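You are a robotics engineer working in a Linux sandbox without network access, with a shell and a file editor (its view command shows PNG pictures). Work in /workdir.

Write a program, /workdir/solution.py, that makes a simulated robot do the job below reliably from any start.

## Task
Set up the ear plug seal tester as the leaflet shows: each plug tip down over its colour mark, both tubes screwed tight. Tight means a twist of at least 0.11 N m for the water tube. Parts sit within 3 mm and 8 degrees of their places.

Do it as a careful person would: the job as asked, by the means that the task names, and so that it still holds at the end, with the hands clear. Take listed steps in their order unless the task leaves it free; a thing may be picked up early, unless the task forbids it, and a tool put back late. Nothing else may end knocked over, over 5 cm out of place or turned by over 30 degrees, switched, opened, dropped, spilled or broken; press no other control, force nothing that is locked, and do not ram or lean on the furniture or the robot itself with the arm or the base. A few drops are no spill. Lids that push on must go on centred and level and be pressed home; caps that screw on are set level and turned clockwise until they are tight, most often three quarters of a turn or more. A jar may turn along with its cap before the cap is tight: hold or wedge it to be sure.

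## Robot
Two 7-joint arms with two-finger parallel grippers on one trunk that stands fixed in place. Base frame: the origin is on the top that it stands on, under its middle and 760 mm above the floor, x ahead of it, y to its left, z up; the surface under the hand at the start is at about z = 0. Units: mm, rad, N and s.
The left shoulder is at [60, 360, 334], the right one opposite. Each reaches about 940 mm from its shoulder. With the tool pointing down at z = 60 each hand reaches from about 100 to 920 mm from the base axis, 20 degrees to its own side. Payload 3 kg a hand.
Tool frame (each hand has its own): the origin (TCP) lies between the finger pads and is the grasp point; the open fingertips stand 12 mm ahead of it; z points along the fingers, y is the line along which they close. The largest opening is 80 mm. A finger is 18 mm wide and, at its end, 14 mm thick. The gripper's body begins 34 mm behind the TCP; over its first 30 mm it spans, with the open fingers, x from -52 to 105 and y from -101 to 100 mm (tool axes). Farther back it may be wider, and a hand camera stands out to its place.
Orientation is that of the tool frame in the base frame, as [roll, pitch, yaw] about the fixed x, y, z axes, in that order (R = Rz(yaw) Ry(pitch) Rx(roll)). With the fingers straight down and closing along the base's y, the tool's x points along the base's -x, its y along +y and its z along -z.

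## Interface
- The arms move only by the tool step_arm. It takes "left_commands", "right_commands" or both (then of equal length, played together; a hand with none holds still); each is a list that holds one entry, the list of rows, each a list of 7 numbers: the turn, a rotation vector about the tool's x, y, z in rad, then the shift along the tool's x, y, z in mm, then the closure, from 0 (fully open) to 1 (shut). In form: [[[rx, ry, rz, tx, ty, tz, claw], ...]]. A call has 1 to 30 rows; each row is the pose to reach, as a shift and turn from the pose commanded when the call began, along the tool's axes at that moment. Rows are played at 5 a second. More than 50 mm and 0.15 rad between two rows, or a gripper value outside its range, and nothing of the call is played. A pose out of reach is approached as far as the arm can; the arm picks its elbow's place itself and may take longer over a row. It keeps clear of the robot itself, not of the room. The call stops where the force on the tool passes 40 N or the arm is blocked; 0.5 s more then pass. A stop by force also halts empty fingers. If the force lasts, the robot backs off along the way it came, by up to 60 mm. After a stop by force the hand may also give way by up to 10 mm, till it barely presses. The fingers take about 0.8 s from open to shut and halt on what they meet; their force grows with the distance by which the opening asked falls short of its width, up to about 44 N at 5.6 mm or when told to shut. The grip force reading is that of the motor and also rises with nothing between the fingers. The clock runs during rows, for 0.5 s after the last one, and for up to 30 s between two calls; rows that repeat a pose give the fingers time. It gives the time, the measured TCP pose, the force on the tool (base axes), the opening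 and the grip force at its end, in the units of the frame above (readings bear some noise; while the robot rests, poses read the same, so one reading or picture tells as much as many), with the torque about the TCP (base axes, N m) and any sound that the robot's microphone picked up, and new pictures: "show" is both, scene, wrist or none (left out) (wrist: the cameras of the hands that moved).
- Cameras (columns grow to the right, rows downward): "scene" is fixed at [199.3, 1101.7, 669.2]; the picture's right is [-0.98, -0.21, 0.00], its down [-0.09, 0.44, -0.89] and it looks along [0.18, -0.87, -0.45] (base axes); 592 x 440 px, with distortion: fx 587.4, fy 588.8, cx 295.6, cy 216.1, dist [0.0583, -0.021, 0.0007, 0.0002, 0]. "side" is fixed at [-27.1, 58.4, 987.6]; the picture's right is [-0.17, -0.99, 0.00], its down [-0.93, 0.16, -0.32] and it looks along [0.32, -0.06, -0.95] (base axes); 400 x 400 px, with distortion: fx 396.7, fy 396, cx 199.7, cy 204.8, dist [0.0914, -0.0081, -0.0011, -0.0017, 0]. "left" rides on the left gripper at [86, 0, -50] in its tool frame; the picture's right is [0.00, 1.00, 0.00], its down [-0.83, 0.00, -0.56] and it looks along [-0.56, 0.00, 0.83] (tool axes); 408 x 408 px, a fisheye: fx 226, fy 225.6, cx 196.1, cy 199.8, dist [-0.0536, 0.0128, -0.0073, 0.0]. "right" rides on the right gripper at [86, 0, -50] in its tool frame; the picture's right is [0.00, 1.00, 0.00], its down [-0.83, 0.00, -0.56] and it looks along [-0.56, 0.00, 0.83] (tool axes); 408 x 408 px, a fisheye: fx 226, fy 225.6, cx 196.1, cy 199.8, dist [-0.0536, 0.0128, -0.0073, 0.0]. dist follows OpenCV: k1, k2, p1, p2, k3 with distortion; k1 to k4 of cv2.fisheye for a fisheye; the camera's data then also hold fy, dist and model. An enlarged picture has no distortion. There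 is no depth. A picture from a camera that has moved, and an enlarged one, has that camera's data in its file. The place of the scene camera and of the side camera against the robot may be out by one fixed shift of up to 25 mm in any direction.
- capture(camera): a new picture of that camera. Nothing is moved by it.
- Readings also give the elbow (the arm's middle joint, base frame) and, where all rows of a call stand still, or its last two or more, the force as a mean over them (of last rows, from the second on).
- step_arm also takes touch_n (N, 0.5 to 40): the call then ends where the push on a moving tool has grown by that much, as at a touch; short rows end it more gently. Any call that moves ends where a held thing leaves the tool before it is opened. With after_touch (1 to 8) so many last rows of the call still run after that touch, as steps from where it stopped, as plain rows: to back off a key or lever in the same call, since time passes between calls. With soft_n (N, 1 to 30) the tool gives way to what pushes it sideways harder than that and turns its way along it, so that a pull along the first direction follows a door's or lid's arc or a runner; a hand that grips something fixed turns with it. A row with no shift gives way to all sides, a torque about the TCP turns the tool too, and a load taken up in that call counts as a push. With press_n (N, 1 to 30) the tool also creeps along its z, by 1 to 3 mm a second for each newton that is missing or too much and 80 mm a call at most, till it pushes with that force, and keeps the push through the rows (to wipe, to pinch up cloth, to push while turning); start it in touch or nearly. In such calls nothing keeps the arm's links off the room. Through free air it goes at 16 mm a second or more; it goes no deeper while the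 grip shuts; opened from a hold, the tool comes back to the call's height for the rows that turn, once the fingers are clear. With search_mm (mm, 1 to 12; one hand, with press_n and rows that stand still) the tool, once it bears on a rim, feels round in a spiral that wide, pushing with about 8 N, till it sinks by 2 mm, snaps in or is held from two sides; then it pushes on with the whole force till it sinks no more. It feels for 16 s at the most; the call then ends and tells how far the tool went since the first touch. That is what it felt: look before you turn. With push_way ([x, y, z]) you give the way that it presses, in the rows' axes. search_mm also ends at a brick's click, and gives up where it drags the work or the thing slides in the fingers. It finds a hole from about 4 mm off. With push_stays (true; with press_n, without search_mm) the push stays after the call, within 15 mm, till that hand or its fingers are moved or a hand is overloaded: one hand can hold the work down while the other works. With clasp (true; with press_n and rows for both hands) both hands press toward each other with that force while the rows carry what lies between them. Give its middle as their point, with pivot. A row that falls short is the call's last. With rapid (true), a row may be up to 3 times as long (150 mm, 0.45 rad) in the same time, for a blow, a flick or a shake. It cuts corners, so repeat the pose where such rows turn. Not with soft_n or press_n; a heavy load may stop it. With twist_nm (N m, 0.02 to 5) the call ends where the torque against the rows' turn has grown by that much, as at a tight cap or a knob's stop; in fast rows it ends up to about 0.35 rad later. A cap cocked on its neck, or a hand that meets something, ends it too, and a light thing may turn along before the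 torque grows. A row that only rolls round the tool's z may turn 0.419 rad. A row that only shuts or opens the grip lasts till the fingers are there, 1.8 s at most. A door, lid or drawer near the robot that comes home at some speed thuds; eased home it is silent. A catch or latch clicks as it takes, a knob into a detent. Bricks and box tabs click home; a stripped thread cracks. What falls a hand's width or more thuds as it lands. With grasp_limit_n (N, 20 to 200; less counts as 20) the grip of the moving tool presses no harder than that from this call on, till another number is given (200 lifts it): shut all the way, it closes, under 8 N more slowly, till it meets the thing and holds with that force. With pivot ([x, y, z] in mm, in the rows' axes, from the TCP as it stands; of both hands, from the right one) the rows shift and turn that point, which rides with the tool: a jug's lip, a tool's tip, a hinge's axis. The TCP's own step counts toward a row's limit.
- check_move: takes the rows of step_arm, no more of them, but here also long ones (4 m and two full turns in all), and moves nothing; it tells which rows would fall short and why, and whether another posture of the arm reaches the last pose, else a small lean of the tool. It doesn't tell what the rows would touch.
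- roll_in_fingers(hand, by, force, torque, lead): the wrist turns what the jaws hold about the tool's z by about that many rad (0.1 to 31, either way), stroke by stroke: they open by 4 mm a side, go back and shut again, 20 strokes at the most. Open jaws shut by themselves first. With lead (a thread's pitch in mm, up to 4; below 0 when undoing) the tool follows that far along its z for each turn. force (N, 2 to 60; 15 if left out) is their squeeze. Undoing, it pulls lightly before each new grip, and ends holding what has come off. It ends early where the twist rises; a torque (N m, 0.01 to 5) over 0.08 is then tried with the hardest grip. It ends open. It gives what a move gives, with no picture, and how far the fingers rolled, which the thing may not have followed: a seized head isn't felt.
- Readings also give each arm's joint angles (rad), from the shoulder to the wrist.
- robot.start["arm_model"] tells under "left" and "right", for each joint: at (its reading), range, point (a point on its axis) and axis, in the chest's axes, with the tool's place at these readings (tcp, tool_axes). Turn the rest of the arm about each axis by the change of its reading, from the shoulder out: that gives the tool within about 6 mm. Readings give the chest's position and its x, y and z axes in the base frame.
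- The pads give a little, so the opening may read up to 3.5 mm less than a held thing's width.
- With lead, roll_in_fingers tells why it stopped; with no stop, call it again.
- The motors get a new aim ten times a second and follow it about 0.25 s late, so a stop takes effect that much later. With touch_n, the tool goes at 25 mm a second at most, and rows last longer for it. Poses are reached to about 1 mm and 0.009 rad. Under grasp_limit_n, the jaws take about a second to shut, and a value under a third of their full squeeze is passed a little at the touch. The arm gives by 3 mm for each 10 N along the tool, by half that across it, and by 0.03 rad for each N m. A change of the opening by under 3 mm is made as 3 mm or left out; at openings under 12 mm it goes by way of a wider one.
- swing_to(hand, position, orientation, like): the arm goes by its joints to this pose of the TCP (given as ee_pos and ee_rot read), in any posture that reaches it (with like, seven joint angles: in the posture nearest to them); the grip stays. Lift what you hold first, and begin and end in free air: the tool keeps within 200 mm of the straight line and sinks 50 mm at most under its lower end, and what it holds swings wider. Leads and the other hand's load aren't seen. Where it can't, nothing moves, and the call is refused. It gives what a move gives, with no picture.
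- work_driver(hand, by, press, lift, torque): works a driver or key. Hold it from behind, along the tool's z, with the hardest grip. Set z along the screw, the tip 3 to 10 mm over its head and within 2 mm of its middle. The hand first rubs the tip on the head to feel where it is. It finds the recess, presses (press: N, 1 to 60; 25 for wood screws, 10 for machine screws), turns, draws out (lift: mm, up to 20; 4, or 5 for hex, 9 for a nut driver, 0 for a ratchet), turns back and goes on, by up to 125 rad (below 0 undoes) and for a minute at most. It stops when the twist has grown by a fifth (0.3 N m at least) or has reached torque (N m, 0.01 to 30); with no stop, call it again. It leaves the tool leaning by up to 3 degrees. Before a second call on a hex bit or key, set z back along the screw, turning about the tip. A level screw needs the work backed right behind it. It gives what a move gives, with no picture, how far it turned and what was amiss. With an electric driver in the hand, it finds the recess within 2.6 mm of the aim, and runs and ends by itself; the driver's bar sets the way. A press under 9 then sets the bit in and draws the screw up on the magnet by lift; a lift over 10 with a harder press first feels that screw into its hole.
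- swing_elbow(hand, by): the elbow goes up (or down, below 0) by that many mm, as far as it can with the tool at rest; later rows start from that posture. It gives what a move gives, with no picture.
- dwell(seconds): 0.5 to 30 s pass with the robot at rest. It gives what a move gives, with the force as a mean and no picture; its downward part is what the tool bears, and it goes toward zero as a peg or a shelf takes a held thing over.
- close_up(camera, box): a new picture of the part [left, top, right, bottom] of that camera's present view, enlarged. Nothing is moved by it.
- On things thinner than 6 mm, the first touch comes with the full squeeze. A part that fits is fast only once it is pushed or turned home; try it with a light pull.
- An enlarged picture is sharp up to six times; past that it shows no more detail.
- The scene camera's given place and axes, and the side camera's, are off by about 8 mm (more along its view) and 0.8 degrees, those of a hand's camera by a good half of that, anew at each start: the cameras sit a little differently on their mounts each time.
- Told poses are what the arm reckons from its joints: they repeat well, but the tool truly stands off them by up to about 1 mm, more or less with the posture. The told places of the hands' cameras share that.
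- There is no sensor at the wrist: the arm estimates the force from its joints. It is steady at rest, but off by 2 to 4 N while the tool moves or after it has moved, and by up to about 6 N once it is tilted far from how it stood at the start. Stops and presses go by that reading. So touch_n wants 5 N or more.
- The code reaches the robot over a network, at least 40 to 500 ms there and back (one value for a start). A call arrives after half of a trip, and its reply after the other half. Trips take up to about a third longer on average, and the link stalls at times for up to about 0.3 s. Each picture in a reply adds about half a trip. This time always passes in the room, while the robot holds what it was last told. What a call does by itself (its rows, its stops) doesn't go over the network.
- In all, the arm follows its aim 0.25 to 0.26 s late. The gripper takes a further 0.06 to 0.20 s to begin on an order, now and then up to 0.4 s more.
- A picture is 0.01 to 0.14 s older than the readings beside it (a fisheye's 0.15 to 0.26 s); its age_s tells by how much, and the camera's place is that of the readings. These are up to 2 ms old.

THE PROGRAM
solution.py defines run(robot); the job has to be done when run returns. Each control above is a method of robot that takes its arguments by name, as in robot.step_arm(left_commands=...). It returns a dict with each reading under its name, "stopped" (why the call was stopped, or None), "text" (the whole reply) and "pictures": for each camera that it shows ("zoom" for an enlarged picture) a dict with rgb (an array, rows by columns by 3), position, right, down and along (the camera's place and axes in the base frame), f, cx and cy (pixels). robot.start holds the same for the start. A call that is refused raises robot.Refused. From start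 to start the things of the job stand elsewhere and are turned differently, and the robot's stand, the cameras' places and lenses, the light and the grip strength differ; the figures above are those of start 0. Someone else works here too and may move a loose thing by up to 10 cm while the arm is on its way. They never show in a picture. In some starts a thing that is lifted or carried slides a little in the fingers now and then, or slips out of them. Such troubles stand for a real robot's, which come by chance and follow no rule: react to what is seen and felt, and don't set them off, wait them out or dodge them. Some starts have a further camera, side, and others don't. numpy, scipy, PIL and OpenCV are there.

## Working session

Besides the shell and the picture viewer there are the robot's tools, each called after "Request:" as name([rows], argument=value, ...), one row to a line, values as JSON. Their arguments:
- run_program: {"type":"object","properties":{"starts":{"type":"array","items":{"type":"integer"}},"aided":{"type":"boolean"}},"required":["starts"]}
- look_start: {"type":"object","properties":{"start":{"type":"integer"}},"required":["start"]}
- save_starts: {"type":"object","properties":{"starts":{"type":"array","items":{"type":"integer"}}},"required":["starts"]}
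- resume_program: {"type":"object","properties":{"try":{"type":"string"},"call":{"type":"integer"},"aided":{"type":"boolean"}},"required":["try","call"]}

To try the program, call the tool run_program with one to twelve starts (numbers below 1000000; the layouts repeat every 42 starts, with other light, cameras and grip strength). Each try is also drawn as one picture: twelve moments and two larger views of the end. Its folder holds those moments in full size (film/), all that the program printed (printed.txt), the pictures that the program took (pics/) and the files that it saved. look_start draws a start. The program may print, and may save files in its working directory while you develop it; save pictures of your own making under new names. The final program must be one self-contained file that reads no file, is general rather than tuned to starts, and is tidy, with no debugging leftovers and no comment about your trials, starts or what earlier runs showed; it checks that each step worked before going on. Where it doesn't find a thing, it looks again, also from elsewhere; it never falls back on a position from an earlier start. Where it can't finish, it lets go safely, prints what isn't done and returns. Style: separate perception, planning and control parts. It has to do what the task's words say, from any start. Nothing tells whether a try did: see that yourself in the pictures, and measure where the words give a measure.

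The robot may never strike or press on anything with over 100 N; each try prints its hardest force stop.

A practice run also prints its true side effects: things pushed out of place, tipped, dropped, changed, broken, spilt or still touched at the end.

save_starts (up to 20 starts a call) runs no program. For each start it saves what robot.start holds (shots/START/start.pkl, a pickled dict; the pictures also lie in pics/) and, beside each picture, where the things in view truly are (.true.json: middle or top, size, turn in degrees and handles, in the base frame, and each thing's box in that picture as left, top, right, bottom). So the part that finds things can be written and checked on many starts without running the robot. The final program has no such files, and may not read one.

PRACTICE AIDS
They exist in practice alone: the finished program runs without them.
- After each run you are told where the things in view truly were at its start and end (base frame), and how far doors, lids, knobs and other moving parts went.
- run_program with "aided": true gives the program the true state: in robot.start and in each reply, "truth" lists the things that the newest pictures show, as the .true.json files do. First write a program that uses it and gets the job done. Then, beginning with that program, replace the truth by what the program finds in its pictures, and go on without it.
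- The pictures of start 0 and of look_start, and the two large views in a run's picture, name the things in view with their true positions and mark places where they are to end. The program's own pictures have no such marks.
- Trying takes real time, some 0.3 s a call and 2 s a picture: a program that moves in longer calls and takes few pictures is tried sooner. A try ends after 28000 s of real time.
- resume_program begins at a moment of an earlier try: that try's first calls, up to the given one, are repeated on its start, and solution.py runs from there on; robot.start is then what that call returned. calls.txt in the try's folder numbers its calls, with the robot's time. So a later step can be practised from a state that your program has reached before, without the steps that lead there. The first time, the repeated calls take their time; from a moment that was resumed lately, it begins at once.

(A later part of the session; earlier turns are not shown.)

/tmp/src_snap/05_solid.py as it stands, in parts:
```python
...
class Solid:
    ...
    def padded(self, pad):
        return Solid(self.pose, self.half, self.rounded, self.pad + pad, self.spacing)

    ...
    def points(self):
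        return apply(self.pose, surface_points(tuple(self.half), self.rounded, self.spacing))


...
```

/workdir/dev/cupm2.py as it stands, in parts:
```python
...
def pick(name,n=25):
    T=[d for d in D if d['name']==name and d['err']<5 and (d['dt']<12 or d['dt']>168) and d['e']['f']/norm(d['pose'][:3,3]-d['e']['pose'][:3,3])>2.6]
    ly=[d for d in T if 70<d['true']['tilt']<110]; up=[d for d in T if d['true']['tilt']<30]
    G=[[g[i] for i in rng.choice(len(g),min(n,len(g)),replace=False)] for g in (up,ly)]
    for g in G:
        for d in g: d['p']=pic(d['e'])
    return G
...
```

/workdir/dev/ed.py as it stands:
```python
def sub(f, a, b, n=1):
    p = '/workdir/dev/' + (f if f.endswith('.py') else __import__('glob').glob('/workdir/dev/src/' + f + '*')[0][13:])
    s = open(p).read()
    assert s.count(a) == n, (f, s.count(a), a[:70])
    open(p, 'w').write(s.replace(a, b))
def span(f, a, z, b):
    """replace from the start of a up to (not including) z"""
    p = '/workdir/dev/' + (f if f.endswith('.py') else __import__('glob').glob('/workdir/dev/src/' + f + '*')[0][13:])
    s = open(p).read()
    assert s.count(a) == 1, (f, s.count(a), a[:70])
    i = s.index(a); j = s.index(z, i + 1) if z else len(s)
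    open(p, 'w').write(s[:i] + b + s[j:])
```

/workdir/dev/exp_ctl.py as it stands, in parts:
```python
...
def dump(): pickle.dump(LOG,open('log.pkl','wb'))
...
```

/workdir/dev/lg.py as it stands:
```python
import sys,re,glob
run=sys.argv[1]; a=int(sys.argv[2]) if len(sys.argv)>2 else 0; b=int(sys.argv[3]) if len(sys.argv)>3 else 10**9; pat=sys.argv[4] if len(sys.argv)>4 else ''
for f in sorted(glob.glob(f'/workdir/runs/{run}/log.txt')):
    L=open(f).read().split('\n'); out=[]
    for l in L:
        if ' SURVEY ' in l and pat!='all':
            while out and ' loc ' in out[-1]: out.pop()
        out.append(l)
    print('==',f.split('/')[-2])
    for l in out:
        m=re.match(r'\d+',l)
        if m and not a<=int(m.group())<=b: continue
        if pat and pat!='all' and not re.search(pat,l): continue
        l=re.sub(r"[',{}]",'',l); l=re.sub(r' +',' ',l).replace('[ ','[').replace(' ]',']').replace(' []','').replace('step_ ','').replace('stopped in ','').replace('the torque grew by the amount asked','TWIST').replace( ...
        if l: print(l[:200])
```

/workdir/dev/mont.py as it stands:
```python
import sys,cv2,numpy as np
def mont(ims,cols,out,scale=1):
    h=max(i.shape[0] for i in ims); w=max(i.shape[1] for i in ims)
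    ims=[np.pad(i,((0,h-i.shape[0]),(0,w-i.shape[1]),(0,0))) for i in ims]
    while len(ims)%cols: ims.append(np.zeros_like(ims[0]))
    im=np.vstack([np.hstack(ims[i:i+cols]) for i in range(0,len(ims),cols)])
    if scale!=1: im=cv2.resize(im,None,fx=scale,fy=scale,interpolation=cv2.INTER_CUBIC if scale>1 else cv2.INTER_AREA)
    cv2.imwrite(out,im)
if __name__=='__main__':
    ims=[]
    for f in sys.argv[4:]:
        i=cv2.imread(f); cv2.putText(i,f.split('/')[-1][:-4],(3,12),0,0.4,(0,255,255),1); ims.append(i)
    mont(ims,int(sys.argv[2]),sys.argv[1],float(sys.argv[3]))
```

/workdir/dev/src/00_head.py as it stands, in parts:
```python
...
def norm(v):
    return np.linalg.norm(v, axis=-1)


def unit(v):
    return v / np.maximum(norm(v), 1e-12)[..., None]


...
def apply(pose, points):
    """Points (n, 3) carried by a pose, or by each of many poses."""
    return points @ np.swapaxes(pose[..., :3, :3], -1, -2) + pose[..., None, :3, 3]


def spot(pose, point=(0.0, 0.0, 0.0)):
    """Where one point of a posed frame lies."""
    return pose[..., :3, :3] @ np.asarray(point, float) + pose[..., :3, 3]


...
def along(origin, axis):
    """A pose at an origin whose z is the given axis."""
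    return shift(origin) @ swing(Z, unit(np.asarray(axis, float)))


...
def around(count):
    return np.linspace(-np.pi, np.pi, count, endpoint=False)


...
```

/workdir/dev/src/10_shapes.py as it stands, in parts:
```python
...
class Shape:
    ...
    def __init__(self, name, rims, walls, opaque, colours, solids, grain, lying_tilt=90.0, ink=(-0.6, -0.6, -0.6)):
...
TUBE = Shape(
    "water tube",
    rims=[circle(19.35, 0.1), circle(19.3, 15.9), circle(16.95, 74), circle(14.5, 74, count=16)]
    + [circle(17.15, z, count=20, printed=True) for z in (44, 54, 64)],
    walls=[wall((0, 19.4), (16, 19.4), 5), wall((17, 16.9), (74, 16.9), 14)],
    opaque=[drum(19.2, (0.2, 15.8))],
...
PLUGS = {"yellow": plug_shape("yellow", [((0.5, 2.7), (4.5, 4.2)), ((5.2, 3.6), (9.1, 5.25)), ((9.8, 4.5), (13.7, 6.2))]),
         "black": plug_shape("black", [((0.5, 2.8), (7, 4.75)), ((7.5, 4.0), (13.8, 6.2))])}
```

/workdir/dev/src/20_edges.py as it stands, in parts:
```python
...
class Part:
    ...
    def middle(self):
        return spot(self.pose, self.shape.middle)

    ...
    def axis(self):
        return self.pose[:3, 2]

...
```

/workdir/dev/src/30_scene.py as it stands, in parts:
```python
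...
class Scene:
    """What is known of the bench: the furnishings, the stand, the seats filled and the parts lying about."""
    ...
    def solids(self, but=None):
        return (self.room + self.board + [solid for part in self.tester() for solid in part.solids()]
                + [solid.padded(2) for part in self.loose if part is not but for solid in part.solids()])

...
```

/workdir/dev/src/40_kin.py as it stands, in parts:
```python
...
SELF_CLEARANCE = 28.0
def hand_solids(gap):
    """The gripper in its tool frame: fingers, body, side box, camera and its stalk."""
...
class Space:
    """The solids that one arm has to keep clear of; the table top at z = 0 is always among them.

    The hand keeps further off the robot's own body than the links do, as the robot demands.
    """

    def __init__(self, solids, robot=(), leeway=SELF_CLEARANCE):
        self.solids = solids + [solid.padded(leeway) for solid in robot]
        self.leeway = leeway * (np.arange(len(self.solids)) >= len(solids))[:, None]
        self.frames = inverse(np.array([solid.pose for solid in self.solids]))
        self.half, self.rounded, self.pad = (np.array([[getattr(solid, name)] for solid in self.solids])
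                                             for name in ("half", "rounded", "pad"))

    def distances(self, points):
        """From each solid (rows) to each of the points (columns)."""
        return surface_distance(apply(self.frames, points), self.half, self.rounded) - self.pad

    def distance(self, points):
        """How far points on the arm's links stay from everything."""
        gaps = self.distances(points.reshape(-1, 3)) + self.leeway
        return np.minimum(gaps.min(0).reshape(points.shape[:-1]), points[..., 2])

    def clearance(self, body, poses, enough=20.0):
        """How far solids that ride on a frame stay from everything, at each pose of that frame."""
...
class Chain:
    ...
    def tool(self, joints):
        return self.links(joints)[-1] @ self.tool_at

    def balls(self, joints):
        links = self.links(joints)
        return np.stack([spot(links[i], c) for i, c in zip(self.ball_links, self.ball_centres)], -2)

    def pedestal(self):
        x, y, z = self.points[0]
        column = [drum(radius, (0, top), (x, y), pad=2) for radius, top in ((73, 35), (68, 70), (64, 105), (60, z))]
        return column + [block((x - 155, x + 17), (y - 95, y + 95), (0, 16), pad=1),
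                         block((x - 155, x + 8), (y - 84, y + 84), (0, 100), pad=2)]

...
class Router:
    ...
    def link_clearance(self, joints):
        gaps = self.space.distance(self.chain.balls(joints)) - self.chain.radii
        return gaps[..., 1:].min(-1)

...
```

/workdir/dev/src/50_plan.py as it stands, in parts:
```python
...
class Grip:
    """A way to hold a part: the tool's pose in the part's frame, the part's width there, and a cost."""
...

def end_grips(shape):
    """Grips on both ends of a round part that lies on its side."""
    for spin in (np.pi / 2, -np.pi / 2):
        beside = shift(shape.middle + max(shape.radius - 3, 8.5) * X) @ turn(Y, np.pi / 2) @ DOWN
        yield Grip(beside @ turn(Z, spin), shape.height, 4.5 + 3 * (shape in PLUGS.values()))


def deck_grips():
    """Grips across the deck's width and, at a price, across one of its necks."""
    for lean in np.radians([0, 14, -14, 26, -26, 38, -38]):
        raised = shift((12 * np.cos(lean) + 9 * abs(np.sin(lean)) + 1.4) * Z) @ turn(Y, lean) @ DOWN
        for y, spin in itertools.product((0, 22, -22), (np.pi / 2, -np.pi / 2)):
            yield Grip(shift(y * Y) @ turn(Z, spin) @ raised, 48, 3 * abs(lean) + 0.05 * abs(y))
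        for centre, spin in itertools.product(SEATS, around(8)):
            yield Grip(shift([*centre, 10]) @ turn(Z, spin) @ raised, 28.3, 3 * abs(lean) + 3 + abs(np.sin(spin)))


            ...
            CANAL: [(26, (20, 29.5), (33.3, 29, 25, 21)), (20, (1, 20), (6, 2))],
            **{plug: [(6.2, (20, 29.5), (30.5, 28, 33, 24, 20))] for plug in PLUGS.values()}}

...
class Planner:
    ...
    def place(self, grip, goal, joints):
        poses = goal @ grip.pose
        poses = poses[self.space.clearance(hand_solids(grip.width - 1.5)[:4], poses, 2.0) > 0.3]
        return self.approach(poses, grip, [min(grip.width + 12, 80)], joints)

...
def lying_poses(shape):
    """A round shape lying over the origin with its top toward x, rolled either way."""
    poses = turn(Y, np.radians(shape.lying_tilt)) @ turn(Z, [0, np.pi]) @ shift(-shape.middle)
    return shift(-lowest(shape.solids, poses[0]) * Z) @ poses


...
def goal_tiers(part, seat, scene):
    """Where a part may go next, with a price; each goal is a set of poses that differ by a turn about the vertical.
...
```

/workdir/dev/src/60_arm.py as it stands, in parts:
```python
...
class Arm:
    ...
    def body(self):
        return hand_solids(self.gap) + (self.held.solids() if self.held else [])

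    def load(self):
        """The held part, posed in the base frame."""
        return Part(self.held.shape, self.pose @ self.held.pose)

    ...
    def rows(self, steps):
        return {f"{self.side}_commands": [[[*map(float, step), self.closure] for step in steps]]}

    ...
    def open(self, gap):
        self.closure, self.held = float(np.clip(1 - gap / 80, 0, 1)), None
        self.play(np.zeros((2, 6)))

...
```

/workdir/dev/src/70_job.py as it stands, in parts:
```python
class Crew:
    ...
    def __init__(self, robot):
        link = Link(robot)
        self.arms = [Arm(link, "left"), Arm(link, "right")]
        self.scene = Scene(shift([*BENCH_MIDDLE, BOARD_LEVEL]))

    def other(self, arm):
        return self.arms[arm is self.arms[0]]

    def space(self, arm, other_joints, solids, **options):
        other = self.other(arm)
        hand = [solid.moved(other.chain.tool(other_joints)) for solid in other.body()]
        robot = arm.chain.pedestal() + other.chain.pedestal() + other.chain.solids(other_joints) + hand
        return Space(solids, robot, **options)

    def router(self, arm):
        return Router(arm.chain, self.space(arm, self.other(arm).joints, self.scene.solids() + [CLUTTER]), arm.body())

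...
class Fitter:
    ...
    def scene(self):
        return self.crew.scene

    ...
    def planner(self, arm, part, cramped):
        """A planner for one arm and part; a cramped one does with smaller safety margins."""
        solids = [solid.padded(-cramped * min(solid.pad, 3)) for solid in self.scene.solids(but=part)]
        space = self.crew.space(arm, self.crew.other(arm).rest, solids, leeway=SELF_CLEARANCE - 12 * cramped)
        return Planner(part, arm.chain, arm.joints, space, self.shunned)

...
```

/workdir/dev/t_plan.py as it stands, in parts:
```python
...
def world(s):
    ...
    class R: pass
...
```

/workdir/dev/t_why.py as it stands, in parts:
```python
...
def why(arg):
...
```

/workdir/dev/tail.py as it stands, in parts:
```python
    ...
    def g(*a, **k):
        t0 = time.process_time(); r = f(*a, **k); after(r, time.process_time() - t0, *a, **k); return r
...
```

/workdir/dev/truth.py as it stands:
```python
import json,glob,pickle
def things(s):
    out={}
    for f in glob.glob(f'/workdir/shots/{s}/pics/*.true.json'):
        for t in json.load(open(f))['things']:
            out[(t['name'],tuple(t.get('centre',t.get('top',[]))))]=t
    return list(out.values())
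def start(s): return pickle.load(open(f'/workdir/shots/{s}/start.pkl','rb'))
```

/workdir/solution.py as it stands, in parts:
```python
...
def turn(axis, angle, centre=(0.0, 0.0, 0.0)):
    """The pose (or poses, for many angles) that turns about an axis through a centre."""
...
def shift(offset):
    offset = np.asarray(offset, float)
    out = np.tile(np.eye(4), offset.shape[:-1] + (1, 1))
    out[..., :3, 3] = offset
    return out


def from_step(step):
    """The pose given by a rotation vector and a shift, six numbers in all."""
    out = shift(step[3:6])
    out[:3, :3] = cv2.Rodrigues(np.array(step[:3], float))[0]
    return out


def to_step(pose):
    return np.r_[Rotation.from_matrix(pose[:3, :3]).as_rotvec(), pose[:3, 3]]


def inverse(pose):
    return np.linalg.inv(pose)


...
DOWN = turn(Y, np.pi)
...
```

```bash
cd /workdir/dev && export OMP_NUM_THREADS=1; cat t_plan.py; cat t_drop.py | head -40
```

```text
from lib import *
from truth import *
from multiprocessing import Pool
SH={'drip cup':CUP,'model ear canal':CANAL,'test ear plug':PLUGS['yellow'],'tester deck':DECK,'water tube':TUBE}
def world(s):
    rng=np.random.default_rng(s); T=things(s)
    class R: pass
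    R.start=start(s); F=Fitter(R); F.seats=leaflet_steps(['yellow','yellow'])
    lf=[t for t in T if t['name']=='tester leaflet'][0]['centre']; c=[297-50*(lf[0]<535),50*(lf[1]>160),9.]; sc=F.crew.scene=Scene(shift(c))
    for t in T:
        if t['name'] in SH:
            sh=SH[t['name']]; tl=np.radians(t['tilt'])
            R=turn(Z,np.radians(t['yaw']+90))@turn(Y,tl) if sh is DECK else turn(Z,rng.normal(0,.12)+(np.sign(t['centre'][1]-c[1])*np.pi/2 if abs(t['centre'][1]-c[1])>345 else np.pi*(t['centre'][0]<c[0])))@turn(Y,tl)
            if sh is DECK and (R[0,2]>0)!=(t['centre'][0]>c[0]): R=turn(Z,np.pi)@R
            P=shift(t['centre']-spot(R,sh.middle))@R; S=apply(P,sh.surface); low=(S[:,2]-sc.level(S)).min()
            sc.loose.append(Part(sh,shift(max(0,-low)*Z)@P))
    for a in F.crew.arms: a.link.readings[a.side+'_joint angles']=a.rest
    return F
def routes(F,arm,p,pl):
    out='';arm.link.readings[arm.side+'_finger_gap']=pl.pick.opening
    q=arm.chain.follow(pl.pick.joints,raised(pl.pick.near,arm.body(),45))
    if q is None or F.crew.router(arm).route(arm.rest,q) is None: out+=' NOWAY1'
    arm.held=Part(p.shape,inverse(pl.grip.pose))
    a=arm.chain.follow(pl.pick.joints,raised(pl.pick.pose,arm.body(),12)); b=arm.chain.follow(pl.place.joints,raised(shift(25*Z)@pl.place.pose,arm.body(),25))
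    if a is None or b is None or F.crew.router(arm).route(a,b) is None: out+=' NOWAY2'
    arm.held=None; return out
def job(s):
    F=world(s); sc=F.scene; out=[]
    for seat in F.seats:
        ps=[p for p in sc.loose if p.shape is seat.shape]; txt=''; t0=time.time(); hard=False
        for k in range(4 if ps else 0):
            try: arm,p,pl=F.plan(ps,seat,F.crew.arms)
            except Setback: txt+=f' {ps[0].middle.round()} NONE'; hard=True; sc.loose.remove(ps[0]); break
            sc.loose.remove(p); r=routes(F,arm,p,pl)
            txt+=(f' {p.middle.round()} t{tilt(p):.0f}' if not k else '')+f" {arm.side[0]}{'F' if pl.final else 'U' if pl.goal[2,2]>.5 else 'L'}{pl.cost:.1f}"+r
            hard|=bool(r) or pl.cost>(6 if pl.final else 9 if pl.goal[2,2]>.5 else 14) or k>2
            if pl.final: break
            ps=[Part(p.shape,pl.goal)]; sc.loose+=ps
        if hard: out.append(f'{s} {seat.shape.name}{txt} {time.time()-t0:.0f}s')
        sc.filled.append(seat)
    return out
if __name__=='__main__':
    for o in Pool(2).imap(job,[int(a) for a in sys.argv[1:]] or range(42)):
        for l in o: print(l,flush=True)
    print('done')
from t_plan import *
def case(n):
    rng=np.random.default_rng(n); s=n%42; F=world(s); sc=F.scene; k=int(rng.integers(9)); seat=F.seats[k]
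    for st in F.seats[:k+1]:
        ps=[p for p in sc.loose if p.shape is st.shape]
        if not ps: return None
        p=ps[0]; sc.loose.remove(p)
    sc.filled=F.seats[:k]; sh=seat.shape; sp=Space([x for x in sc.solids() if x is not sc.board[0]]+F.crew.arms[0].chain.pedestal()+F.crew.arms[1].chain.pedestal())
    for _ in range(200):
        f=rng.choice([0,rng.random()]); c=(1-f)*p.middle+f*spot(sc.stand)+rng.normal(0,45,3); c[2]=sc.level(c)
        P=shift(c)@turn(Z,rng.uniform(-3.14,3.14))@(lying_poses(sh)[0] if sh.is_round else np.eye(4)); q=Part(sh,P)
        if np.ptp(sc.level(q.surface()))>1 and c[2]<5: continue
        if sp.distances(q.surface()).min()>-2: sc.loose.append(q); return F,q,seat
def job(n):
    c=case(n)
    if not c: return ''
    F,q,seat=c; d=f'{n} {q.shape.name} {(q.middle-spot(F.scene.stand)).round()} h{np.degrees(np.arctan2(q.axis[1],q.axis[0])):.0f}'
    try: arm,p,pl=F.plan([q],seat,F.crew.arms); F.scene.loose.remove(q); return d+' %.1f'%pl.cost+routes(F,arm,p,pl)
    except Setback: return d+' NONE'
if __name__=='__main__':
    for n in range(160): print(job(n),flush=True)
```

```bash
cd /workdir/dev && export OMP_NUM_THREADS=1; python lg.py '019*t98' 0 9999 'short|PLAN.*black' | cut -c1-200 | head -14; python lg.py '019*t113' 0 9999 'stopped|force|QDIFF' | cut -c1-200 | head; python lg.py '019*t90' 0 9999 'SETBACK|stopped|force' | cut -c1-200 | head
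```

```text
== 019_start98
300 532 PLAN left black plug [347.4 -136.4 13.] lean -90 [-7.5 0. 24.] open 24 cost 2.0/15.6 cpu 10
310 565 SETBACK the arm fell short
346 598 PLAN left black plug [347.4 -136.4 13.] lean -90 [-7.5 0. 24.] open 24 cost 5.1/18.7 cpu 8
359 644 SETBACK the arm fell short
396 678 PLAN left black plug [347.4 -136.4 13.] lean -90 [-7.5 0. 24.] open 47 cost 2.2/19.0 cpu 14
407 727 SETBACK the arm fell short
444 762 PLAN left black plug [347.4 -136.4 13.] lean -90 [-7.5 0. 24.] open 24 cost 8.2/21.7 cpu 10
457 812 SETBACK the arm fell short
493 846 PLAN left black plug [347.4 -136.4 13.] lean -90 [-7.5 0. 24.] open 37 cost 6.0/22.8 cpu 8
504 889 SETBACK the arm fell short
541 922 PLAN left black plug [347.4 -136.4 13.] lean -90 [-7.5 0. 24.] open 24 cost 11.2/24.8 cpu 9
554 969 SETBACK the arm fell short
592 1003 PLAN left black plug [347.4 -136.4 13.] lean -90 [-7.5 0. 24.] open 47 cost 8.2/24.9 cpu 8
== 019_start113
87 135 r touch_n: 6 [297.9 33.3 53.3] [0.2 2.5 -0.1] [-0.26 0.08 -0.07] 34.9 q7 1.76 [row 5: TOUCH]
370 549 swing r [554.0 68.9 246.7] [-0.8 3.0 2.6] [-0.01 0.01 -0.02] 54.1 q7 -1.33 [stopped: the force on the tool passed its limit at 40 N (the readings are from after the stop)]
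370 549 QDIFF [1.17 0.88 -0.07 1.31 -0.29 0.84 -1.84] [0.81 0.51 -0.05 1.55 -0.19 1.27 -1.33]
370 549 SETBACK the arm was stopped on its way
== 019_start90
88 105 r touch_n: 6 [298.0 33.1 53.8] [1.1 -1.6 0.6] [0.27 0.22 0.17] 34.5 q7 1.75 [row 5: TOUCH]
119 160 r touch_n: 6 [296.7 -32.7 53.1] [1.0 -1.8 -0.3] [0.16 0.38 0.11] 35.6 q7 -0.89 [row 5: TOUCH]
192 286 l grip: 30 [486.1 -128.9 16.6] [-0.9 -0.5 -0.6] [0.01 -0.19 0.15] 0.0 q7 1.58 [row 2: the held thing left the tool]
192 286 SETBACK the fingers missed the canal
255 393 l touch_n: 6 [344.0 -270.9 29.2] [-1.2 -1.0 1.3] [0.14 -0.14 0.15] 23.8 q7 -2.85 [row 6: TOUCH]
282 449 r touch_n: 6 [290.2 168.0 42.3] [1.3 -1.2 0.4] [-0.08 0.05 0.43] 23.3 q7 0.26 [row 5: TOUCH]
298 473 r [289.3 167.8 130.4] [1.5 -0.4 0.5] [0.1 0.37 0.11] 0.0 q7 0.17 [row 4: the held thing left the tool]
298 473 SETBACK the canal slipped out of the fingers
361 541 r touch_n: 6 [297.3 -33.5 100.0] [1.0 -1.9 1.0] [0.21 0.27 0.39] 23.5 q7 1.71 [row 15: TOUCH]
```

```bash
cd /workdir/dev && export OMP_NUM_THREADS=1; python lg.py '019*t98' 301 310 | cut -c1-220; sed -n '305,311p' ../runs/019_start98/calls.txt | cut -c1-420; python lg.py '019*t98' 347 359 | cut -c1-160;  python lg.py '019*t113' 360 370 | cut -c1-160; python lg.py '019*t90' 176 192 | cut -c1-160; grep -n -i "limit" ../runs/019_start90/log.txt | grep -v grasp | cut -c1-300; ls ../runs/019_start98
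```

```text
== 019_start98
301 545 SETBACK swing_to was refused: it found no way there; nothing moved
302 545 CHECK every row is in reach
304 550 CHECK every row is in reach
306 555 CHECK every row is in reach
307 561 QDIFF [1.26 0.65 0.1 1.71 0.16 0.85 -1.99] [0.64 0.88 0.84 1.68 -0.55 0.94 -1.58]
309 562 loc black plug [184.5 -290.4 6.9] t79 r0.60 | err [0.5 -0.4 0.9] t79 #98
310 565 l touch_n: 7 [181.3 -290.2 98.4] [-0.9 -0.7 1.3] [0.07 -0.04 -0.04] 24.2 q7 -1.57 ["left hand out of reach approached as far as the arm can: row 4 (row 4: the arm would meet the robots body; s
310 565 SETBACK the arm fell short
305 555.0 s step_arm
306 555.5 s check_move
307 560.9 s step_arm
308 562.4 s step_arm
309 562.8 s close_up
310 564.8 s step_arm
311 567.4 s step_arm
== 019_start98
348 618 SETBACK swing_to was refused: it found no way there; nothing moved
349 618 CHECK every row is in reach
351 624 CHECK every row is in reach
353 629 CHECK every row is in reach
355 634 CHECK every row is in reach
356 640 QDIFF [1.26 0.65 0.1 1.71 0.16 0.85 -1.99] [0.65 0.87 0.83 1.69 -0.53 0.93 -1.58]
358 641 loc black plug [184.6 -290.2 6.9] t79 r0.59 | err [0.6 -0.2 0.9] t79 #125
359 644 l touch_n: 7 [182.0 -290.4 98.7] [0.0 0.7 1.6] [-0.12 0.02 0.01] 24.2 q7 -1.58 ["left hand out of reach approached as far as the arm can: row 4 (row 4: 
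359 644 SETBACK the arm fell short
== 019_start113
367 524 SURVEY 8/8 cpu 19
367 524 PLAN right cup [498.3 -200.8 17.6] lean 108 [7.5 0. 34.] open 54 cost 1.1/13.3 cpu 5
370 549 swing r [554.0 68.9 246.7] [-0.8 3.0 2.6] [-0.01 0.01 -0.02] 54.1 q7 -1.33 [stopped: the force on the tool passed its limit at 40 N (the readings are fr
370 549 QDIFF [1.17 0.88 -0.07 1.31 -0.29 0.84 -1.84] [0.81 0.51 -0.05 1.55 -0.19 1.27 -1.33]
370 549 SETBACK the arm was stopped on its way
== 019_start90
176 247 l touch_n: 6 [297.0 34.9 101.0] [-1.6 -1.8 4.2] [-0.06 -0.17 0.28] 25.1 q7 -0.37
177 249 l press_n: 8 [297.1 34.9 101.0] [-3.4 0.3 10.4] [-0.03 -0.11 0.28] 25.1 q7 -0.37
181 254 tester deck [297.2 0.2 76.9] t0 r0.52 | err [0.2 -0.8 -0.1] t0 #69 yaw -0.1
182 254 seat canal [297.5 34. 81.8] t1 r0.78 | err [0.5 -1. -0.2] t0 #70
182 254 PLAN left canal [324.2 -257.2 18.9] lean -90 [-7.5 0. 29.] open 72 cost 1.0/15.9 cpu 10
186 270 loc canal [471.5 -129.6 12.] t82 r0.63 | err [-0.5 -0.6 1.] t84 #71
188 274 loc canal [471.5 -129.3 11.2] t84 r0.63 | err [-0.5 -0.3 0.2] t84 #72
188 274 PLAN left canal [326.7 -254.1 18.9] lean -90 [-4. 0. 29.] open 72 cost -0.2/15.1 cpu 4
192 286 l grip: 30 [486.1 -128.9 16.6] [-0.9 -0.5 -0.6] [0.01 -0.19 0.15] 0.0 q7 1.58 [row 2: the held thing left the tool]
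192 286 SETBACK the fingers missed the canal
145:393 590    step_ l {} [297.7, 34.0, 109.9] [1.3, -1.6, 0.3] [0.04, 0.07, 0.15] 10.1 q7 -1.93 ['stopped in row 1: the force on the tool passed its limit at 40 N (the readings are from after the stop)']
calls.txt
film
film.png
log.pkl
log.txt
pics
printed.txt
solution.py
sw.pkl
```

```bash
cd /workdir/dev && export OMP_NUM_THREADS=1; python lg.py '019*t90' 368 400 | cut -c1-160; python - <<'E'
from t_plan import *
SW=pickle.load(open('../runs/019_start113/sw.pkl','rb'))
F=world(113%42); arm=F.crew.arms[1]; arm.link.readings['right_finger_gap']=54
print(spot(F.scene.stand))
for k,(s,q0,q1,o,q2) in enumerate(SW):
    if q2 is not None and abs(q2[0]-0.81)<0.01 and abs(q2[1]-0.51)<0.01:
        print(SW[k-1][1],q0,q1,q2,(q2-q0)/(q1-q0)); R=F.crew.router(arm); Q=np.linspace(q0,q1,11)
        print(R.space.clearance(R.body,arm.chain.tool(Q),100.),R.link_clearance(Q)); print(spot(arm.chain.tool(Q)).T)
        T=arm.chain.tool(q2); print(T,R.space.clearance(R.body,T[None],100.),R.link_clearance(q2))
print([t for t in things(113%42) if 'leaflet' in t['name'] or 'tripod' in t['name']])
E
```

```text
== 019_start90
372 558 loc yellow plug [208.7 -242.1 24.] t0 r0.75 | err [-0.3 -1.1 -0.] t0 #148
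374 562 loc yellow plug [208.6 -242.2 23.7] t0 r0.72 | err [-0.4 -1.2 -0.3] t0 #149
374 562 PLAN left yellow plug final lean -0 [0. 0. 30.5] open 24 cost -0.5/0.8 cpu 0
378 568 l grip: 30 [208.1 -242.0 38.7] [-0.2 -1.5 0.5] [-0.07 -0.13 0.23] 4.2 q7 -0.73
383 576 tester deck [297.3 -0.2 76.9] t0 r0.62 | err [0.3 -1.2 -0.1] t0 #150 yaw -0.5
384 576 held yellow plug [297.4 34. 147.1] t0 r0.53 | err [-0.6 -1. -0.9] t0 #151
387 580 tester deck [297.1 0. 76.9] t0 r0.61 | err [0.1 -1. -0.1] t0 #152 yaw -0.5
388 580 held yellow plug [297. 33.7 121.6] t0 r0.55 | err [-1. -1.3 -0.4] t1 #153
390 585 l touch_n: 6 [297.6 34.0 109.8] [1.2 -0.9 0.2] [-0.09 0.03 0.18] 4.2 q7 -1.92 [row 13: TOUCH]
391 588 l press_n: 8 [297.7 33.9 109.8] [-0.3 1.6 8.1] [-0.07 0.1 0.15] 4.2 q7 -1.93
393 590 l [297.7 34.0 109.9] [1.3 -1.6 0.3] [0.04 0.07 0.15] 10.1 q7 -1.93 [row 1: the force on the tool passed its limit at 40 N (the readings are from after t
395 592 tester deck [297.4 -0.2 77.] t0 r0.57 | err [0.4 -0.2 0.] t0 #154 yaw -0.4
396 592 seat yellow plug [297.8 33.7 95.2] t1 r0.75 | err [0.8 -1.3 0.2] t0 #155
396 592 PLAN left black plug final lean -0 [0. 0. 30.5] open 24 cost 0.5/1.6 cpu 1
[297.   0.   9.]
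[ 1.22  0.07 -0.49  2.1  -0.38  1.45 -0.64] [-0.09 -0.88 -0.02  2.16 -0.02  1.86 -0.1 ] [ 1.17  0.88 -0.07  1.31 -0.29  0.84 -1.84] [ 0.81  0.51 -0.05  1.55 -0.19  1.27 -1.33] [0.72 0.79 0.66 0.71 0.66 0.58 0.71]
[100.   100.   100.   100.   100.   100.   100.    74.7   29.92  36.91  25.85] [ 84.37  93.58 103.64 114.13 122.73 125.6  122.59 113.89 103.41  93.36  62.5 ]
[[ 300.    369.37  436.71  497.04  545.55  577.9   590.68  581.69  550.16  496.92  424.38]
 [-390.04 -365.79 -324.44 -266.35 -193.29 -108.38  -15.93   78.85  170.19  252.15  319.07]
 [ 580.31  578.68  566.81  544.38  511.34  467.95  414.75  352.55  282.43  205.72  123.95]]
[[  0.56  -0.83   0.02 554.11]
 [ -0.79  -0.55  -0.27  68.55]
 [  0.23   0.14  -0.96 246.59]
 [  0.     0.     0.     1.  ]] [0.01] 74.77797688404223
[{'name': 'tester leaflet', 'centre': [560.0, 135.0, 133.0], 'size': [420.0, 193.0, 265.0], 'yaw': -90.0, 'tilt': 0, 'foot_top_z': [0.0, 265.0], 'box': [-44, 66, 431, 202]}]
```

```bash
cd /workdir/dev && export OMP_NUM_THREADS=1; cat > an9.py <<'E'
from t_plan import *
F=world(0); rows=[]
for run in sorted(glob.glob('../runs/01[689]*')):
    try: SW=pickle.load(open(run+'/sw.pkl','rb'))
    except Exception: continue
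    C=[l.split() for l in open(run+'/calls.txt') if l[0].isdigit()]
    S=[(float(c[1])-float(p[1]),n) for p,c,n in zip(C,C[1:],C[2:]+[[0,0,0,'']]) if c[3].startswith('swing_to')]
    if len(S)!=len(SW): print(run,len(S),len(SW)); continue
    for (dt,n),(s,q0,q1,o,q2) in zip(S,SW):
        if q2 is None or n[3]=='check_move': continue
        ch=F.crew.arms[s=='right'].chain; P=spot(ch.tool(np.linspace(q0,q1,30))); d=unit(P[-1]-P[0]); t=np.clip((P-P[0])@d,0,norm(P[-1]-P[0]))
        rows.append((dt,np.abs(q2-q0).max(),norm(P-P[0]-t[:,None]*d).max(),min(P[0,2],P[-1,2])-P[:,2].min(),norm(np.diff(P,axis=0)).sum(),np.abs(q2-q1).max()))
R=np.array(rows); pickle.dump(R,open('../tmp/sw.pkl','wb')); print(len(R))
import matplotlib; matplotlib.use('Agg')
E
python an9.py 2>&1 | tail -12; head -3 ../runs/019_start98/calls.txt; sed -n '299,303p' ../runs/019_start98/calls.txt; cat t_why.py
```

```text
../runs/018_start117 70 69
../runs/018_start86 62 63
../runs/019_start120 155 157
../runs/019_start128 73 72
../runs/019_start90 60 61
../runs/019_start98 93 103
1074
Traceback (most recent call last):
  File "/workdir/dev/an9.py", line 14, in <module>
    import matplotlib; matplotlib.use('Agg')
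    ^^^^^^^^^^^^^^^^^
ModuleNotFoundError: No module named 'matplotlib'
1 1.9 s step_arm
2 3.8 s step_arm
3 6.4 s swing_to
299 532.5 s close_up
300 533.2 s close_up
301 544.8 s step_arm
302 545.7 s check_move
303 550.2 s step_arm
from t_plan import *
def why(arg):
    s,c,head=arg; F=world(s); sc=F.scene; p=min(sc.loose,key=lambda p:norm(p.middle[:2]-c)); out=[]
    p.pose=turn(Z,np.radians(head)-np.arctan2(p.axis[1],p.axis[0]),p.middle)@p.pose
    k=[x.shape for x in F.seats].index(p.shape)+1; sc.filled=F.seats[:k]; sc.loose=[q for q in sc.loose if q.shape not in [x.shape for x in sc.filled]]
    out.append(f'{s} goals '+str([[len(g) for g in G] for _,G in goal_tiers(p,F.seats[k],sc)]))
    for arm in F.crew.arms:
        sp=F.crew.space(arm,F.crew.other(arm).rest,sc.solids()); R=[]
        for g in grips(p.shape):
            for sk in (0,.35,-.35,.65,-.65):
                pose=along(spot(p.pose),p.axis); spins=np.arctan2(p.axis[1],p.axis[0])+around(24)
                P=turn(Z,sk,spot(pose,spot(g.pose)*Z))@pose@turn(Z,spins)@g.pose; P=P[P[:,2,2]<-.45]; w=g.width/np.cos(sk)+28*abs(np.tan(sk))+6
                if len(P) and w<=80:
                    cl=np.minimum(sp.clearance(hand_solids(w),P),sp.clearance(hand_solids(w),shift(40*Z)@P)); R+=[(c_,g,sk,P_,w) for c_,P_ in zip(cl,P) if c_>-7.9]
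        R.sort(key=lambda r:-r[0]); n=0
        for c_,g,sk,P,w in R[:60]:
            po=Router(arm.chain,sp,[]).posture(P)
            if po is None and (c_,g)!=R[0][:2]: continue
            H=hand_solids(w); D=np.array([[min(so.distance(apply(Q,h.points())).min() for Q in(P,shift(40*Z)@P))-h.pad for so in sp.solids] for h in H]); i,j=np.unravel_index(D.argmin(),D.shape)
            out.append(f"  {arm.side[0]} cl {c_:.1f} w{g.width} at{spot(g.pose).round()} gc{g.cost:.1f} sk{sk} z{P[:3,2]} piece{i} vs {spot(sp.solids[j].pose).round()} strain {po and round(po[1],1)}"); n+=1
            if n>1: break
    return out
if __name__=='__main__':
  for o in Pool(2).imap(why,((2,(77,-245),173),(3,(176,-294),180),(7,(530,-102),5),(14,(184,-290),180),(36,(168,151),180),(37,(218,389),82))): print('\n'.join(o))
```

```bash
cd /workdir/dev && export OMP_NUM_THREADS=1; python - <<'E'
from lib import *
R=pickle.load(open('../tmp/sw.pkl','rb'))
for lo,hi in ((0,60),(60,120),(120,170),(170,200),(200,240),(240,900)):
    G=R[(R[:,2]>=lo)&(R[:,2]<hi)&(R[:,1]>1)]
    print(lo,len(G),np.percentile((G[:,0]-1)/G[:,1],[5,25,50,75,95]) if len(G) else '', 'sink>40',(G[:,3]>40).sum(),'qdiff',(G[:,5]>0.3).sum())
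E
grep -A14 "The call\|meet the robot" ../runs/019_start98/printed.txt | head -5; python - <<'E'
from t_why import *
L=load('019*t98'); P=L[98]['fits'][0][2]; h=np.degrees(np.arctan2(P[1,2],P[0,2])); print(h,L[98]['fits'][0][6][0][:3,3]); print([(t['name'][-8:],t['centre']) for t in L[98]['truth'] if norm(np.array(t['centre'])-P[:3,3])<150])
print('\n'.join(why((14,(184,-290),h)))); print('\n'.join(why((7,(530,-102),5))))
E
```

```text
0 259 [1.16 1.28 1.35 1.54 1.92] sink>40 3 qdiff 3
60 190 [1.37 1.57 1.72 1.8  2.28] sink>40 1 qdiff 0
120 38 [1.27 1.33 1.44 1.6  1.77] sink>40 0 qdiff 0
170 13 [1.25 1.39 1.5  1.58 1.69] sink>40 0 qdiff 0
200 23 [1.32 1.47 1.57 1.64 1.71] sink>40 1 qdiff 1
240 9 [1.41 1.53 1.55 1.69 1.73] sink>40 0 qdiff 1
175.40761476702917 [296.69  -0.29   9.  ]
[('ear plug', [184.0, -290.0, 6.0])]
14 goals [[24], [24, 24], [5, 5, 5, 5], [12, 12, 11, 11], [24, 24, 24, 24]]
  l cl 0.2 w6.2 at[-8.  0. 24.] gc4.5 sk0 z[-0.48  0.04 -0.87] piece6 vs [325.   0.   4.] strain 0.0
  l cl -1.0 w6.2 at[-8.  0. 28.] gc4.5 sk0 z[-0.48  0.04 -0.87] piece5 vs [  60. -360.   35.] strain 0.0
  r cl 0.2 w6.2 at[-8.  0. 24.] gc4.5 sk0 z[-0.48  0.04 -0.87] piece6 vs [325.   0.   4.] strain 4.3
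  r cl -1.0 w6.2 at[-8.  0. 28.] gc4.5 sk0 z[-0.48  0.04 -0.87] piece5 vs [  60. -360.   35.] strain 4.2
7 goals [[24], [24, 24], [6, 6, 5, 5], [14, 14, 12, 12], [24, 24, 24, 24]]
  l cl -0.8 w38.8 at[-8.  0. -1.] gc4.2 sk0.65 z[ 0.04  0.37 -0.93] piece2 vs [541. 135. 133.] strain 0.0
  l cl -0.9 w38.8 at[ 8.  0. -1.] gc5.7 sk0.65 z[ 0.44  0.62 -0.65] piece0 vs [541. 135. 133.] strain 0.1
  r cl -0.8 w38.8 at[-8.  0. -1.] gc4.2 sk0.65 z[ 0.04  0.37 -0.93] piece2 vs [541. 135. 133.] strain 0.2
  r cl -0.9 w38.8 at[ 8.  0. -1.] gc5.7 sk0.65 z[ 0.44  0.62 -0.65] piece0 vs [541. 135. 133.] strain 3.5
```

```bash
cd /workdir/dev && export OMP_NUM_THREADS=1; cat src/*.py > ../solution.py; cat >> ../solution.py <<'E'

def run(robot):
    import pickle
    S=robot.start
    pose=from_step([*Rotation.from_euler("xyz", S["left_ee_rot"]).as_rotvec(), *S["left_ee_pos"]])
    print(pose.round(2), S['left_joint angles'])
    def chk(*P): return robot.check_move(left_commands=[[[*map(float,to_step(inverse(pose)@p)),0.7] for p in P]])['text']
    print(chk(shift(-60*Z)@pose))
    out=[]
    up=shift([70,0,30])@pose
    for yaw in (0,np.pi/2,-np.pi/2,np.pi*0.99):
      for lean in (0,0.5):
        for y,z in ((-290,15),(-290,100),(-360,15)):
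            R=turn(Y,lean)@turn(Z,yaw+np.pi)@DOWN
            lo,hi=110,270
            if 'every row' not in chk(up,shift([300,y,130])@R,shift([hi,y,z])@R): out.append((round(yaw,1),lean,y,z,None)); continue
            while hi-lo>3:
                m=(lo+hi)/2
                if 'every row' in chk(up,shift([300,y,130])@R,shift([270,y,z])@R,shift([m,y,z])@R): hi=m
                else: lo=m
            out.append((round(yaw,1),lean,y,z,hi))
    print(out)
E
```

```text
(no output)
```

Request:
resume_program(try="019_start98", call=308)

```text
start 98: the program ran to its end; ended at 615 s after 133 calls; force stops 0; side effects: none; picture: runs/020_start98/film.png
truly, at the start (base frame, mm): tester deck middle [381.0, 230.0, 27.0], turned -90.0 degrees; drip cup middle [227.0, 276.0, 29.0], turned -113.0 degrees; model ear canal middle [422.0, -72.0, 24.0], turned -162.0 degrees; test ear plug middle [327.0, -344.0, 24.0], turned 117.0 degrees; drip cup middle [242.0, 340.0, 29.0], turned -94.0 degrees; model ear canal middle [281.0, -311.0, 24.0], turned -140.0 degrees; test ear plug middle [184.0, -290.0, 6.0], turned -106.0 degrees; water tube middle [395.0, 28.0, 46.0], turned -133.0 degrees; water tube middle [526.0, -246.0, 18.0], turned 91.0 degrees; tester leaflet middle [560.0, 135.0, 133.0], turned -90.0 degrees; ear plug case lid middle [653.0, -137.0, 28.0], turned to 26.0 degrees (shut 0.0, open 170.0); usb plug middle [540.0, -426.0, 47.0], turned -154.0 degrees; laptop power plug middle [463.0, -468.0, 78.0], turned -154.0 degrees; ear plug case middle [656.0, -136.0, 8.0], turned -73.0 degrees; right key middle [552.0, -481.0, 58.0], slid to -0.0 (shut 0.0, open 1.0); three-flange ear plug middle [709.0, -181.0, 6.0], turned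 68.0 degrees
truly, at the end (base frame, mm): tester deck middle [297.0, 0.0, 77.0], turned -90.0 degrees; drip cup middle [297.0, 35.0, 38.0], turned 67.0 degrees; model ear canal middle [296.0, 34.0, 82.0], turned -102.0 degrees; test ear plug middle [296.0, 34.0, 95.0], turned 176.0 degrees; drip cup middle [297.0, -34.0, 38.0], turned 132.0 degrees; model ear canal middle [296.0, -34.0, 82.0], turned -141.0 degrees; test ear plug middle [184.0, -290.0, 6.0], turned -106.0 degrees; water tube middle [395.0, 28.0, 46.0], turned -133.0 degrees; water tube middle [526.0, -246.0, 18.0], turned 91.0 degrees; camera swivel arm middle [306.0, -585.0, 383.0], turned to -0.0 degrees (shut -90.0, open 90.0); camera head middle [303.0, -595.0, 386.0], turned to -0.0 degrees (shut -45.0, open 45.0); right mouse button middle [448.0, -404.0, 25.0], slid to -0.0 (shut 0.0, open 1.0); mouse wheel middle [455.0, -416.0, 24.0], turned to -0.0 degrees (shut 0.0, open 360.0); pocket camera middle [300.0, -601.0, 334.0], turned -112.0 degrees; tester stand middle [294.0, 0.0, 47.0], turned -90.0 degrees; left mouse button middle [466.0, -426.0, 25.0], slid to -0.0 (shut 0.0, open 1.0)
truly, parts that move: ear plug case lid turns from 0 (shut) to 170 (open) degrees: 26 at the start, 26 to 26 on the way, 26 at the end; right key slides from 0 (shut) to 1 (open) mm: -0 at the start, -0 to -0 on the way, -0 at the end; slash key slides from 0 (shut) to 1 (open) mm: -0 at the start, -0 to -0 on the way, -0 at the end; enter key slides from 0 (shut) to 1 (open) mm: -0 at the start, -0 to -0 on the way, -0 at the end; right mouse button slides from 0 (shut) to 1 (open) mm: -0 at the start, -0 to -0 on the way, -0 at the end; mouse wheel turns from 0 (shut) to 360 (open) degrees: -0 at the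 start, -0 to -0 on the way, -0 at the end; left mouse button slides from 0 (shut) to 1 (open) mm: -0 at the start, -0 to -0 on the way, -0 at the end; laptop power button slides from 0 (shut) to 1 (open) mm: -0 at the start, -0 to -0 on the way, -0 at the end
[[ 9.800e-01 -8.000e-02 -1.900e-01  1.819e+02]
 [-8.000e-02 -1.000e+00  2.000e-02 -2.899e+02]
 [-1.900e-01 -0.000e+00 -9.800e-01  1.113e+02]
 [ 0.000e+00  0.000e+00  0.000e+00  1.000e+00]] [0.637, 0.885, 0.845, 1.688, -0.553, 0.932, -1.574]
left hand would fall short: row 1 (row 1: the arm would meet the robot's body; short by 48.0 mm and 0.0 rad; no clear posture reaches the last pose from here; it does with the tool turned by [-0.262, 0.017, 0.052] rad about the base axes)
[(0, 0, -290, 15, 200.0), (0, 0, -290, 100, 200.0), (0, 0, -360, 15, 212.5), (0, 0.5, -290, 15, 172.5), (0, 0.5, -290, 100, 167.5), (0, 0.5, -360, 15, 185.0), (1.6, 0, -290, 15, 247.5), (1.6, 0, -290, 100, 247.5), (1.6, 0, -360, 15, 265.0), (1.6, 0.5, -290, 15, 212.5), (1.6, 0.5, -290, 100, 175.0), (1.6, 0.5, -360, 15, 227.5), (-1.6, 0, -290, 15, 247.5), (-1.6, 0, -290, 100, 247.5), (-1.6, 0, -360, 15, 260.0), (-1.6, 0.5, -290, 15, 212.5), (-1.6, 0.5, -290, 100, 172.5), (-1.6, 0.5, -360, 15, 227.5), (3.1, 0, -290, 15, None), (3.1, 0, -290, 100, None), (3.1, 0, -360, 15, None), (3.1, 0.5, -290, 15, None), (3.1, 0.5, -290, 100, None), (3.1, 0.5, -360, 15, None)]
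```

```bash
cd /workdir/dev && export OMP_NUM_THREADS=1; python - <<'E'
from ed import *
span('50','def end_grips(shape):','def deck_grips','''def end_grips(shape):
    """Grips on both ends of a round part that lies on its side."""
    lying = lying_poses(shape)[0]
    for spin, aside in itertools.product((np.pi / 2, -np.pi / 2), (0, 4, -4)):
        tool = shift([0, aside, max(2 * shape.radius - 5, 13.5)]) @ DOWN @ turn(Z, spin)
        yield Grip(inverse(lying) @ tool, shape.height, 4.5 + 0.2 * abs(aside) + 2 * (shape in PLUGS.values()))


''')
sub('50','''            **{plug: [(6.2, (20, 29.5), (30.5, 28, 33, 24, 20))] for plug in PLUGS.values()}}''',
'''            **{plug: [(6.2, (20, 29.5), (31.5, 28, 33, 24)), (11.5, (4, 14), (11, 6))] for plug in PLUGS.values()}}''')
span('40','''    """The solids that one arm has to keep clear of;''','    def __init__(self, solids','''    """The solids that one arm has to keep clear of: the table top at z = 0, things, and the robot's own body."""

''')
sub('40','''    def __init__(self, solids, robot=(), leeway=SELF_CLEARANCE):
        self.solids = solids + [solid.padded(leeway) for solid in robot]
        self.leeway = leeway * (np.arange(len(self.solids)) >= len(solids))[:, None]
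''','''    def __init__(self, solids, robot=()):
        self.solids = solids + [solid.padded(SELF_CLEARANCE) for solid in robot]
''')
sub('40','''        gaps = self.distances(points.reshape(-1, 3)) + self.leeway
''','''        gaps = self.distances(points.reshape(-1, 3))
''')
sub('70','''        space = self.crew.space(arm, self.crew.other(arm).rest, solids, leeway=SELF_CLEARANCE - 12 * cramped)
''','''        space = self.crew.space(arm, self.crew.other(arm).rest, solids)
''')
sub('70','def space(self, arm, other_joints, solids, **options):','def space(self, arm, other_joints, solids):')
sub('70','return Space(solids, robot, **options)','return Space(solids, robot)')
E
python - <<'E'
from t_why import *
F=world(7); sc=F.scene; p=min(sc.loose,key=lambda p:norm(p.middle[:2]-(530,-102))); print(p.middle,p.axis,[ (q.shape.name,q.middle.round()) for q in sc.loose if norm(q.middle-p.middle)<170])
a=F.crew.arms[0]; R=F.crew.router(a); print(R.space.distance(a.chain.balls(a.rest))-a.chain.radii)
L=[]
for run in sorted(glob.glob('../runs/01[89]*/sw.pkl')):
    for s,q0,q1,o,q2 in pickle.load(open(run,'rb')):
        a=F.crew.arms[s=='right']; sp=F.crew.space(a,o,[]); sp.pad[:]=sp.pad
        B=a.chain.balls(np.linspace(q0,q1,12)); g=(sp.distances(B.reshape(-1,3)).reshape(-1,12,len(a.chain.radii))-a.chain.radii)[:,:,1:]
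        L.append((q2 is None,g.min(),*np.unravel_index(g.argmin(),g.shape)))
L=np.array(L); print(L[L[:,0]==1][:,1:].round().tolist()); ok=L[L[:,0]==0]; print(np.percentile(ok[:,1],[0,1,5,50]),collections.Counter(map(tuple,ok[ok[:,1]<12][:,[2,4]])))
E
```

```text
[ 530.   -102.     18.23] [ 1.    0.01 -0.03] [('ear canal', array([430.,   2.,  24.])), ('water tube', array([ 530., -102.,   18.]))]
[-17.19  56.33 133.58 187.39 206.24 247.06 254.02 333.33 328.75 352.91 384.71 399.56 392.02 341.74]
[]
[-34.24 -11.34   3.89  56.41] Counter({(np.float64(12.0), np.float64(9.0)): 44, (np.float64(12.0), np.float64(12.0)): 11, (np.float64(31.0), np.float64(9.0)): 8, (np.float64(12.0), np.float64(8.0)): 7, (np.float64(12.0), np.float64(11.0)): 7, (np.float64(12.0), np.float64(6.0)): 7, (np.float64(29.0), np.float64(6.0)): 6, (np.float64(12.0), np.float64(10.0)): 3, (np.float64(3.0), np.float64(8.0)): 2, (np.float64(27.0), np.float64(9.0)): 1})
```

```bash
cd /workdir/dev && export OMP_NUM_THREADS=1; python - <<'E'
from ed import *
span('40','''    """The solids that one arm has to keep clear of:''','        self.frames =','''    """What one arm has to keep clear of: the table top at z = 0, solids, and the other arm.

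    The hand keeps further off the other arm than the links do, as the robot demands.
    """

    def __init__(self, solids, other_arm=()):
        self.solids = solids + [solid.padded(SELF_CLEARANCE) for solid in other_arm]
        self.leeway = SELF_CLEARANCE * (np.arange(len(self.solids)) >= len(solids))[:, None]
''')
sub('40','''        gaps = self.distances(points.reshape(-1, 3))
''','''        gaps = self.distances(points.reshape(-1, 3)) + self.leeway
''')
span('70','        robot = arm.chain.pedestal()','    def router','''        pedestals = [solid.padded(SELF_CLEARANCE) for solid in self.pedestals]
        return Space(solids + pedestals, other.chain.solids(other_joints) + hand)

''')
sub('70','''        self.scene = Scene(shift([*BENCH''','''        self.pedestals = [solid for arm in self.arms for solid in arm.chain.pedestal()]
        self.scene = Scene(shift([*BENCH''')
E
cat > t_end.py <<'E'
from t_plan import *
F=world(7); sc=F.scene; p=min(sc.loose,key=lambda p:norm(p.middle[:2]-(530,-102))); sc.loose=[p]; sc.filled=F.seats[:8]
a=F.crew.arms[1]; pl=F.planner(a,p,False); sp=pl.space
g=next(end_grips(TUBE)); pose=along(spot(p.pose),p.axis); P=pose@turn(Z,np.arctan2(p.axis[1],p.axis[0])+around(24))@g.pose; P=P[P[:,2,2]<-.45]
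for Q in P:
    H=hand_solids(80); D=np.array([[so.distance(apply(Q,h.points())).min()-h.pad for so in sp.solids] for h in H]); i,j=np.unravel_index(D.argmin(),D.shape)
    print(Q[:3,2],spot(Q),sp.clearance(H,np.array([Q,shift(25*Z)@Q,shift(60*Z)@Q,Q@shift(-40*Z)])),i,spot(sp.solids[j].pose))
k=pl.pick(g,0); print(k and k.cost)
for price,G in goal_tiers(p,F.seats[8],sc): print(price,[bool(k and pl.place(g,x,k.joints)) for x in G])
E
python t_end.py
```

```text
[ 0.03 -0.87 -0.5 ] [529.55 -88.43  26.08] [-35.77 -29.78 -29.78 -33.15] 4 [604. 135.  72.]
[ 0.02 -0.71 -0.71] [529.68 -90.92  29.33] [-23.5  -23.5  -23.5  -32.68] 4 [604. 135.  72.]
[ 0.01 -0.5  -0.87] [529.79 -94.17  31.82] [-14.15 -14.15 -14.15 -20.08] 4 [604. 135.  72.]
[ 0.01 -0.26 -0.97] [529.87 -97.95  33.38] [-27.89 -21.89 -15.89 -12.71] 4 [604. 135.  72.]
[ 0.01  0.   -1.  ] [ 529.92 -102.     33.91] [-5.54 -6.84 -5.61 -6.96] 6 [541. 135. 133.]
[ 0.    0.26 -0.97] [ 529.93 -106.06   33.38] [-6.85 -6.38  4.5  -6.03] 6 [541. 135. 133.]
[ 0.01  0.5  -0.87] [ 529.9  -109.84   31.82] [-5.75 -5.66 11.86 -0.61] 7 [541. 135. 133.]
[ 0.01  0.71 -0.71] [ 529.84 -113.08   29.33] [ 0.08  0.83 16.57 20.  ] 6 [604. 135.  72.]
[ 0.02  0.87 -0.5 ] [ 529.74 -115.57   26.08] [-4.53  9.49 20.   15.5 ] 4 [ 655.  -136.    20.5]
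None
0 [False]
2 [False, False]
8 [False, False, False, False]
11 [False, False, False, False]
17 [False, False, False, False]
```

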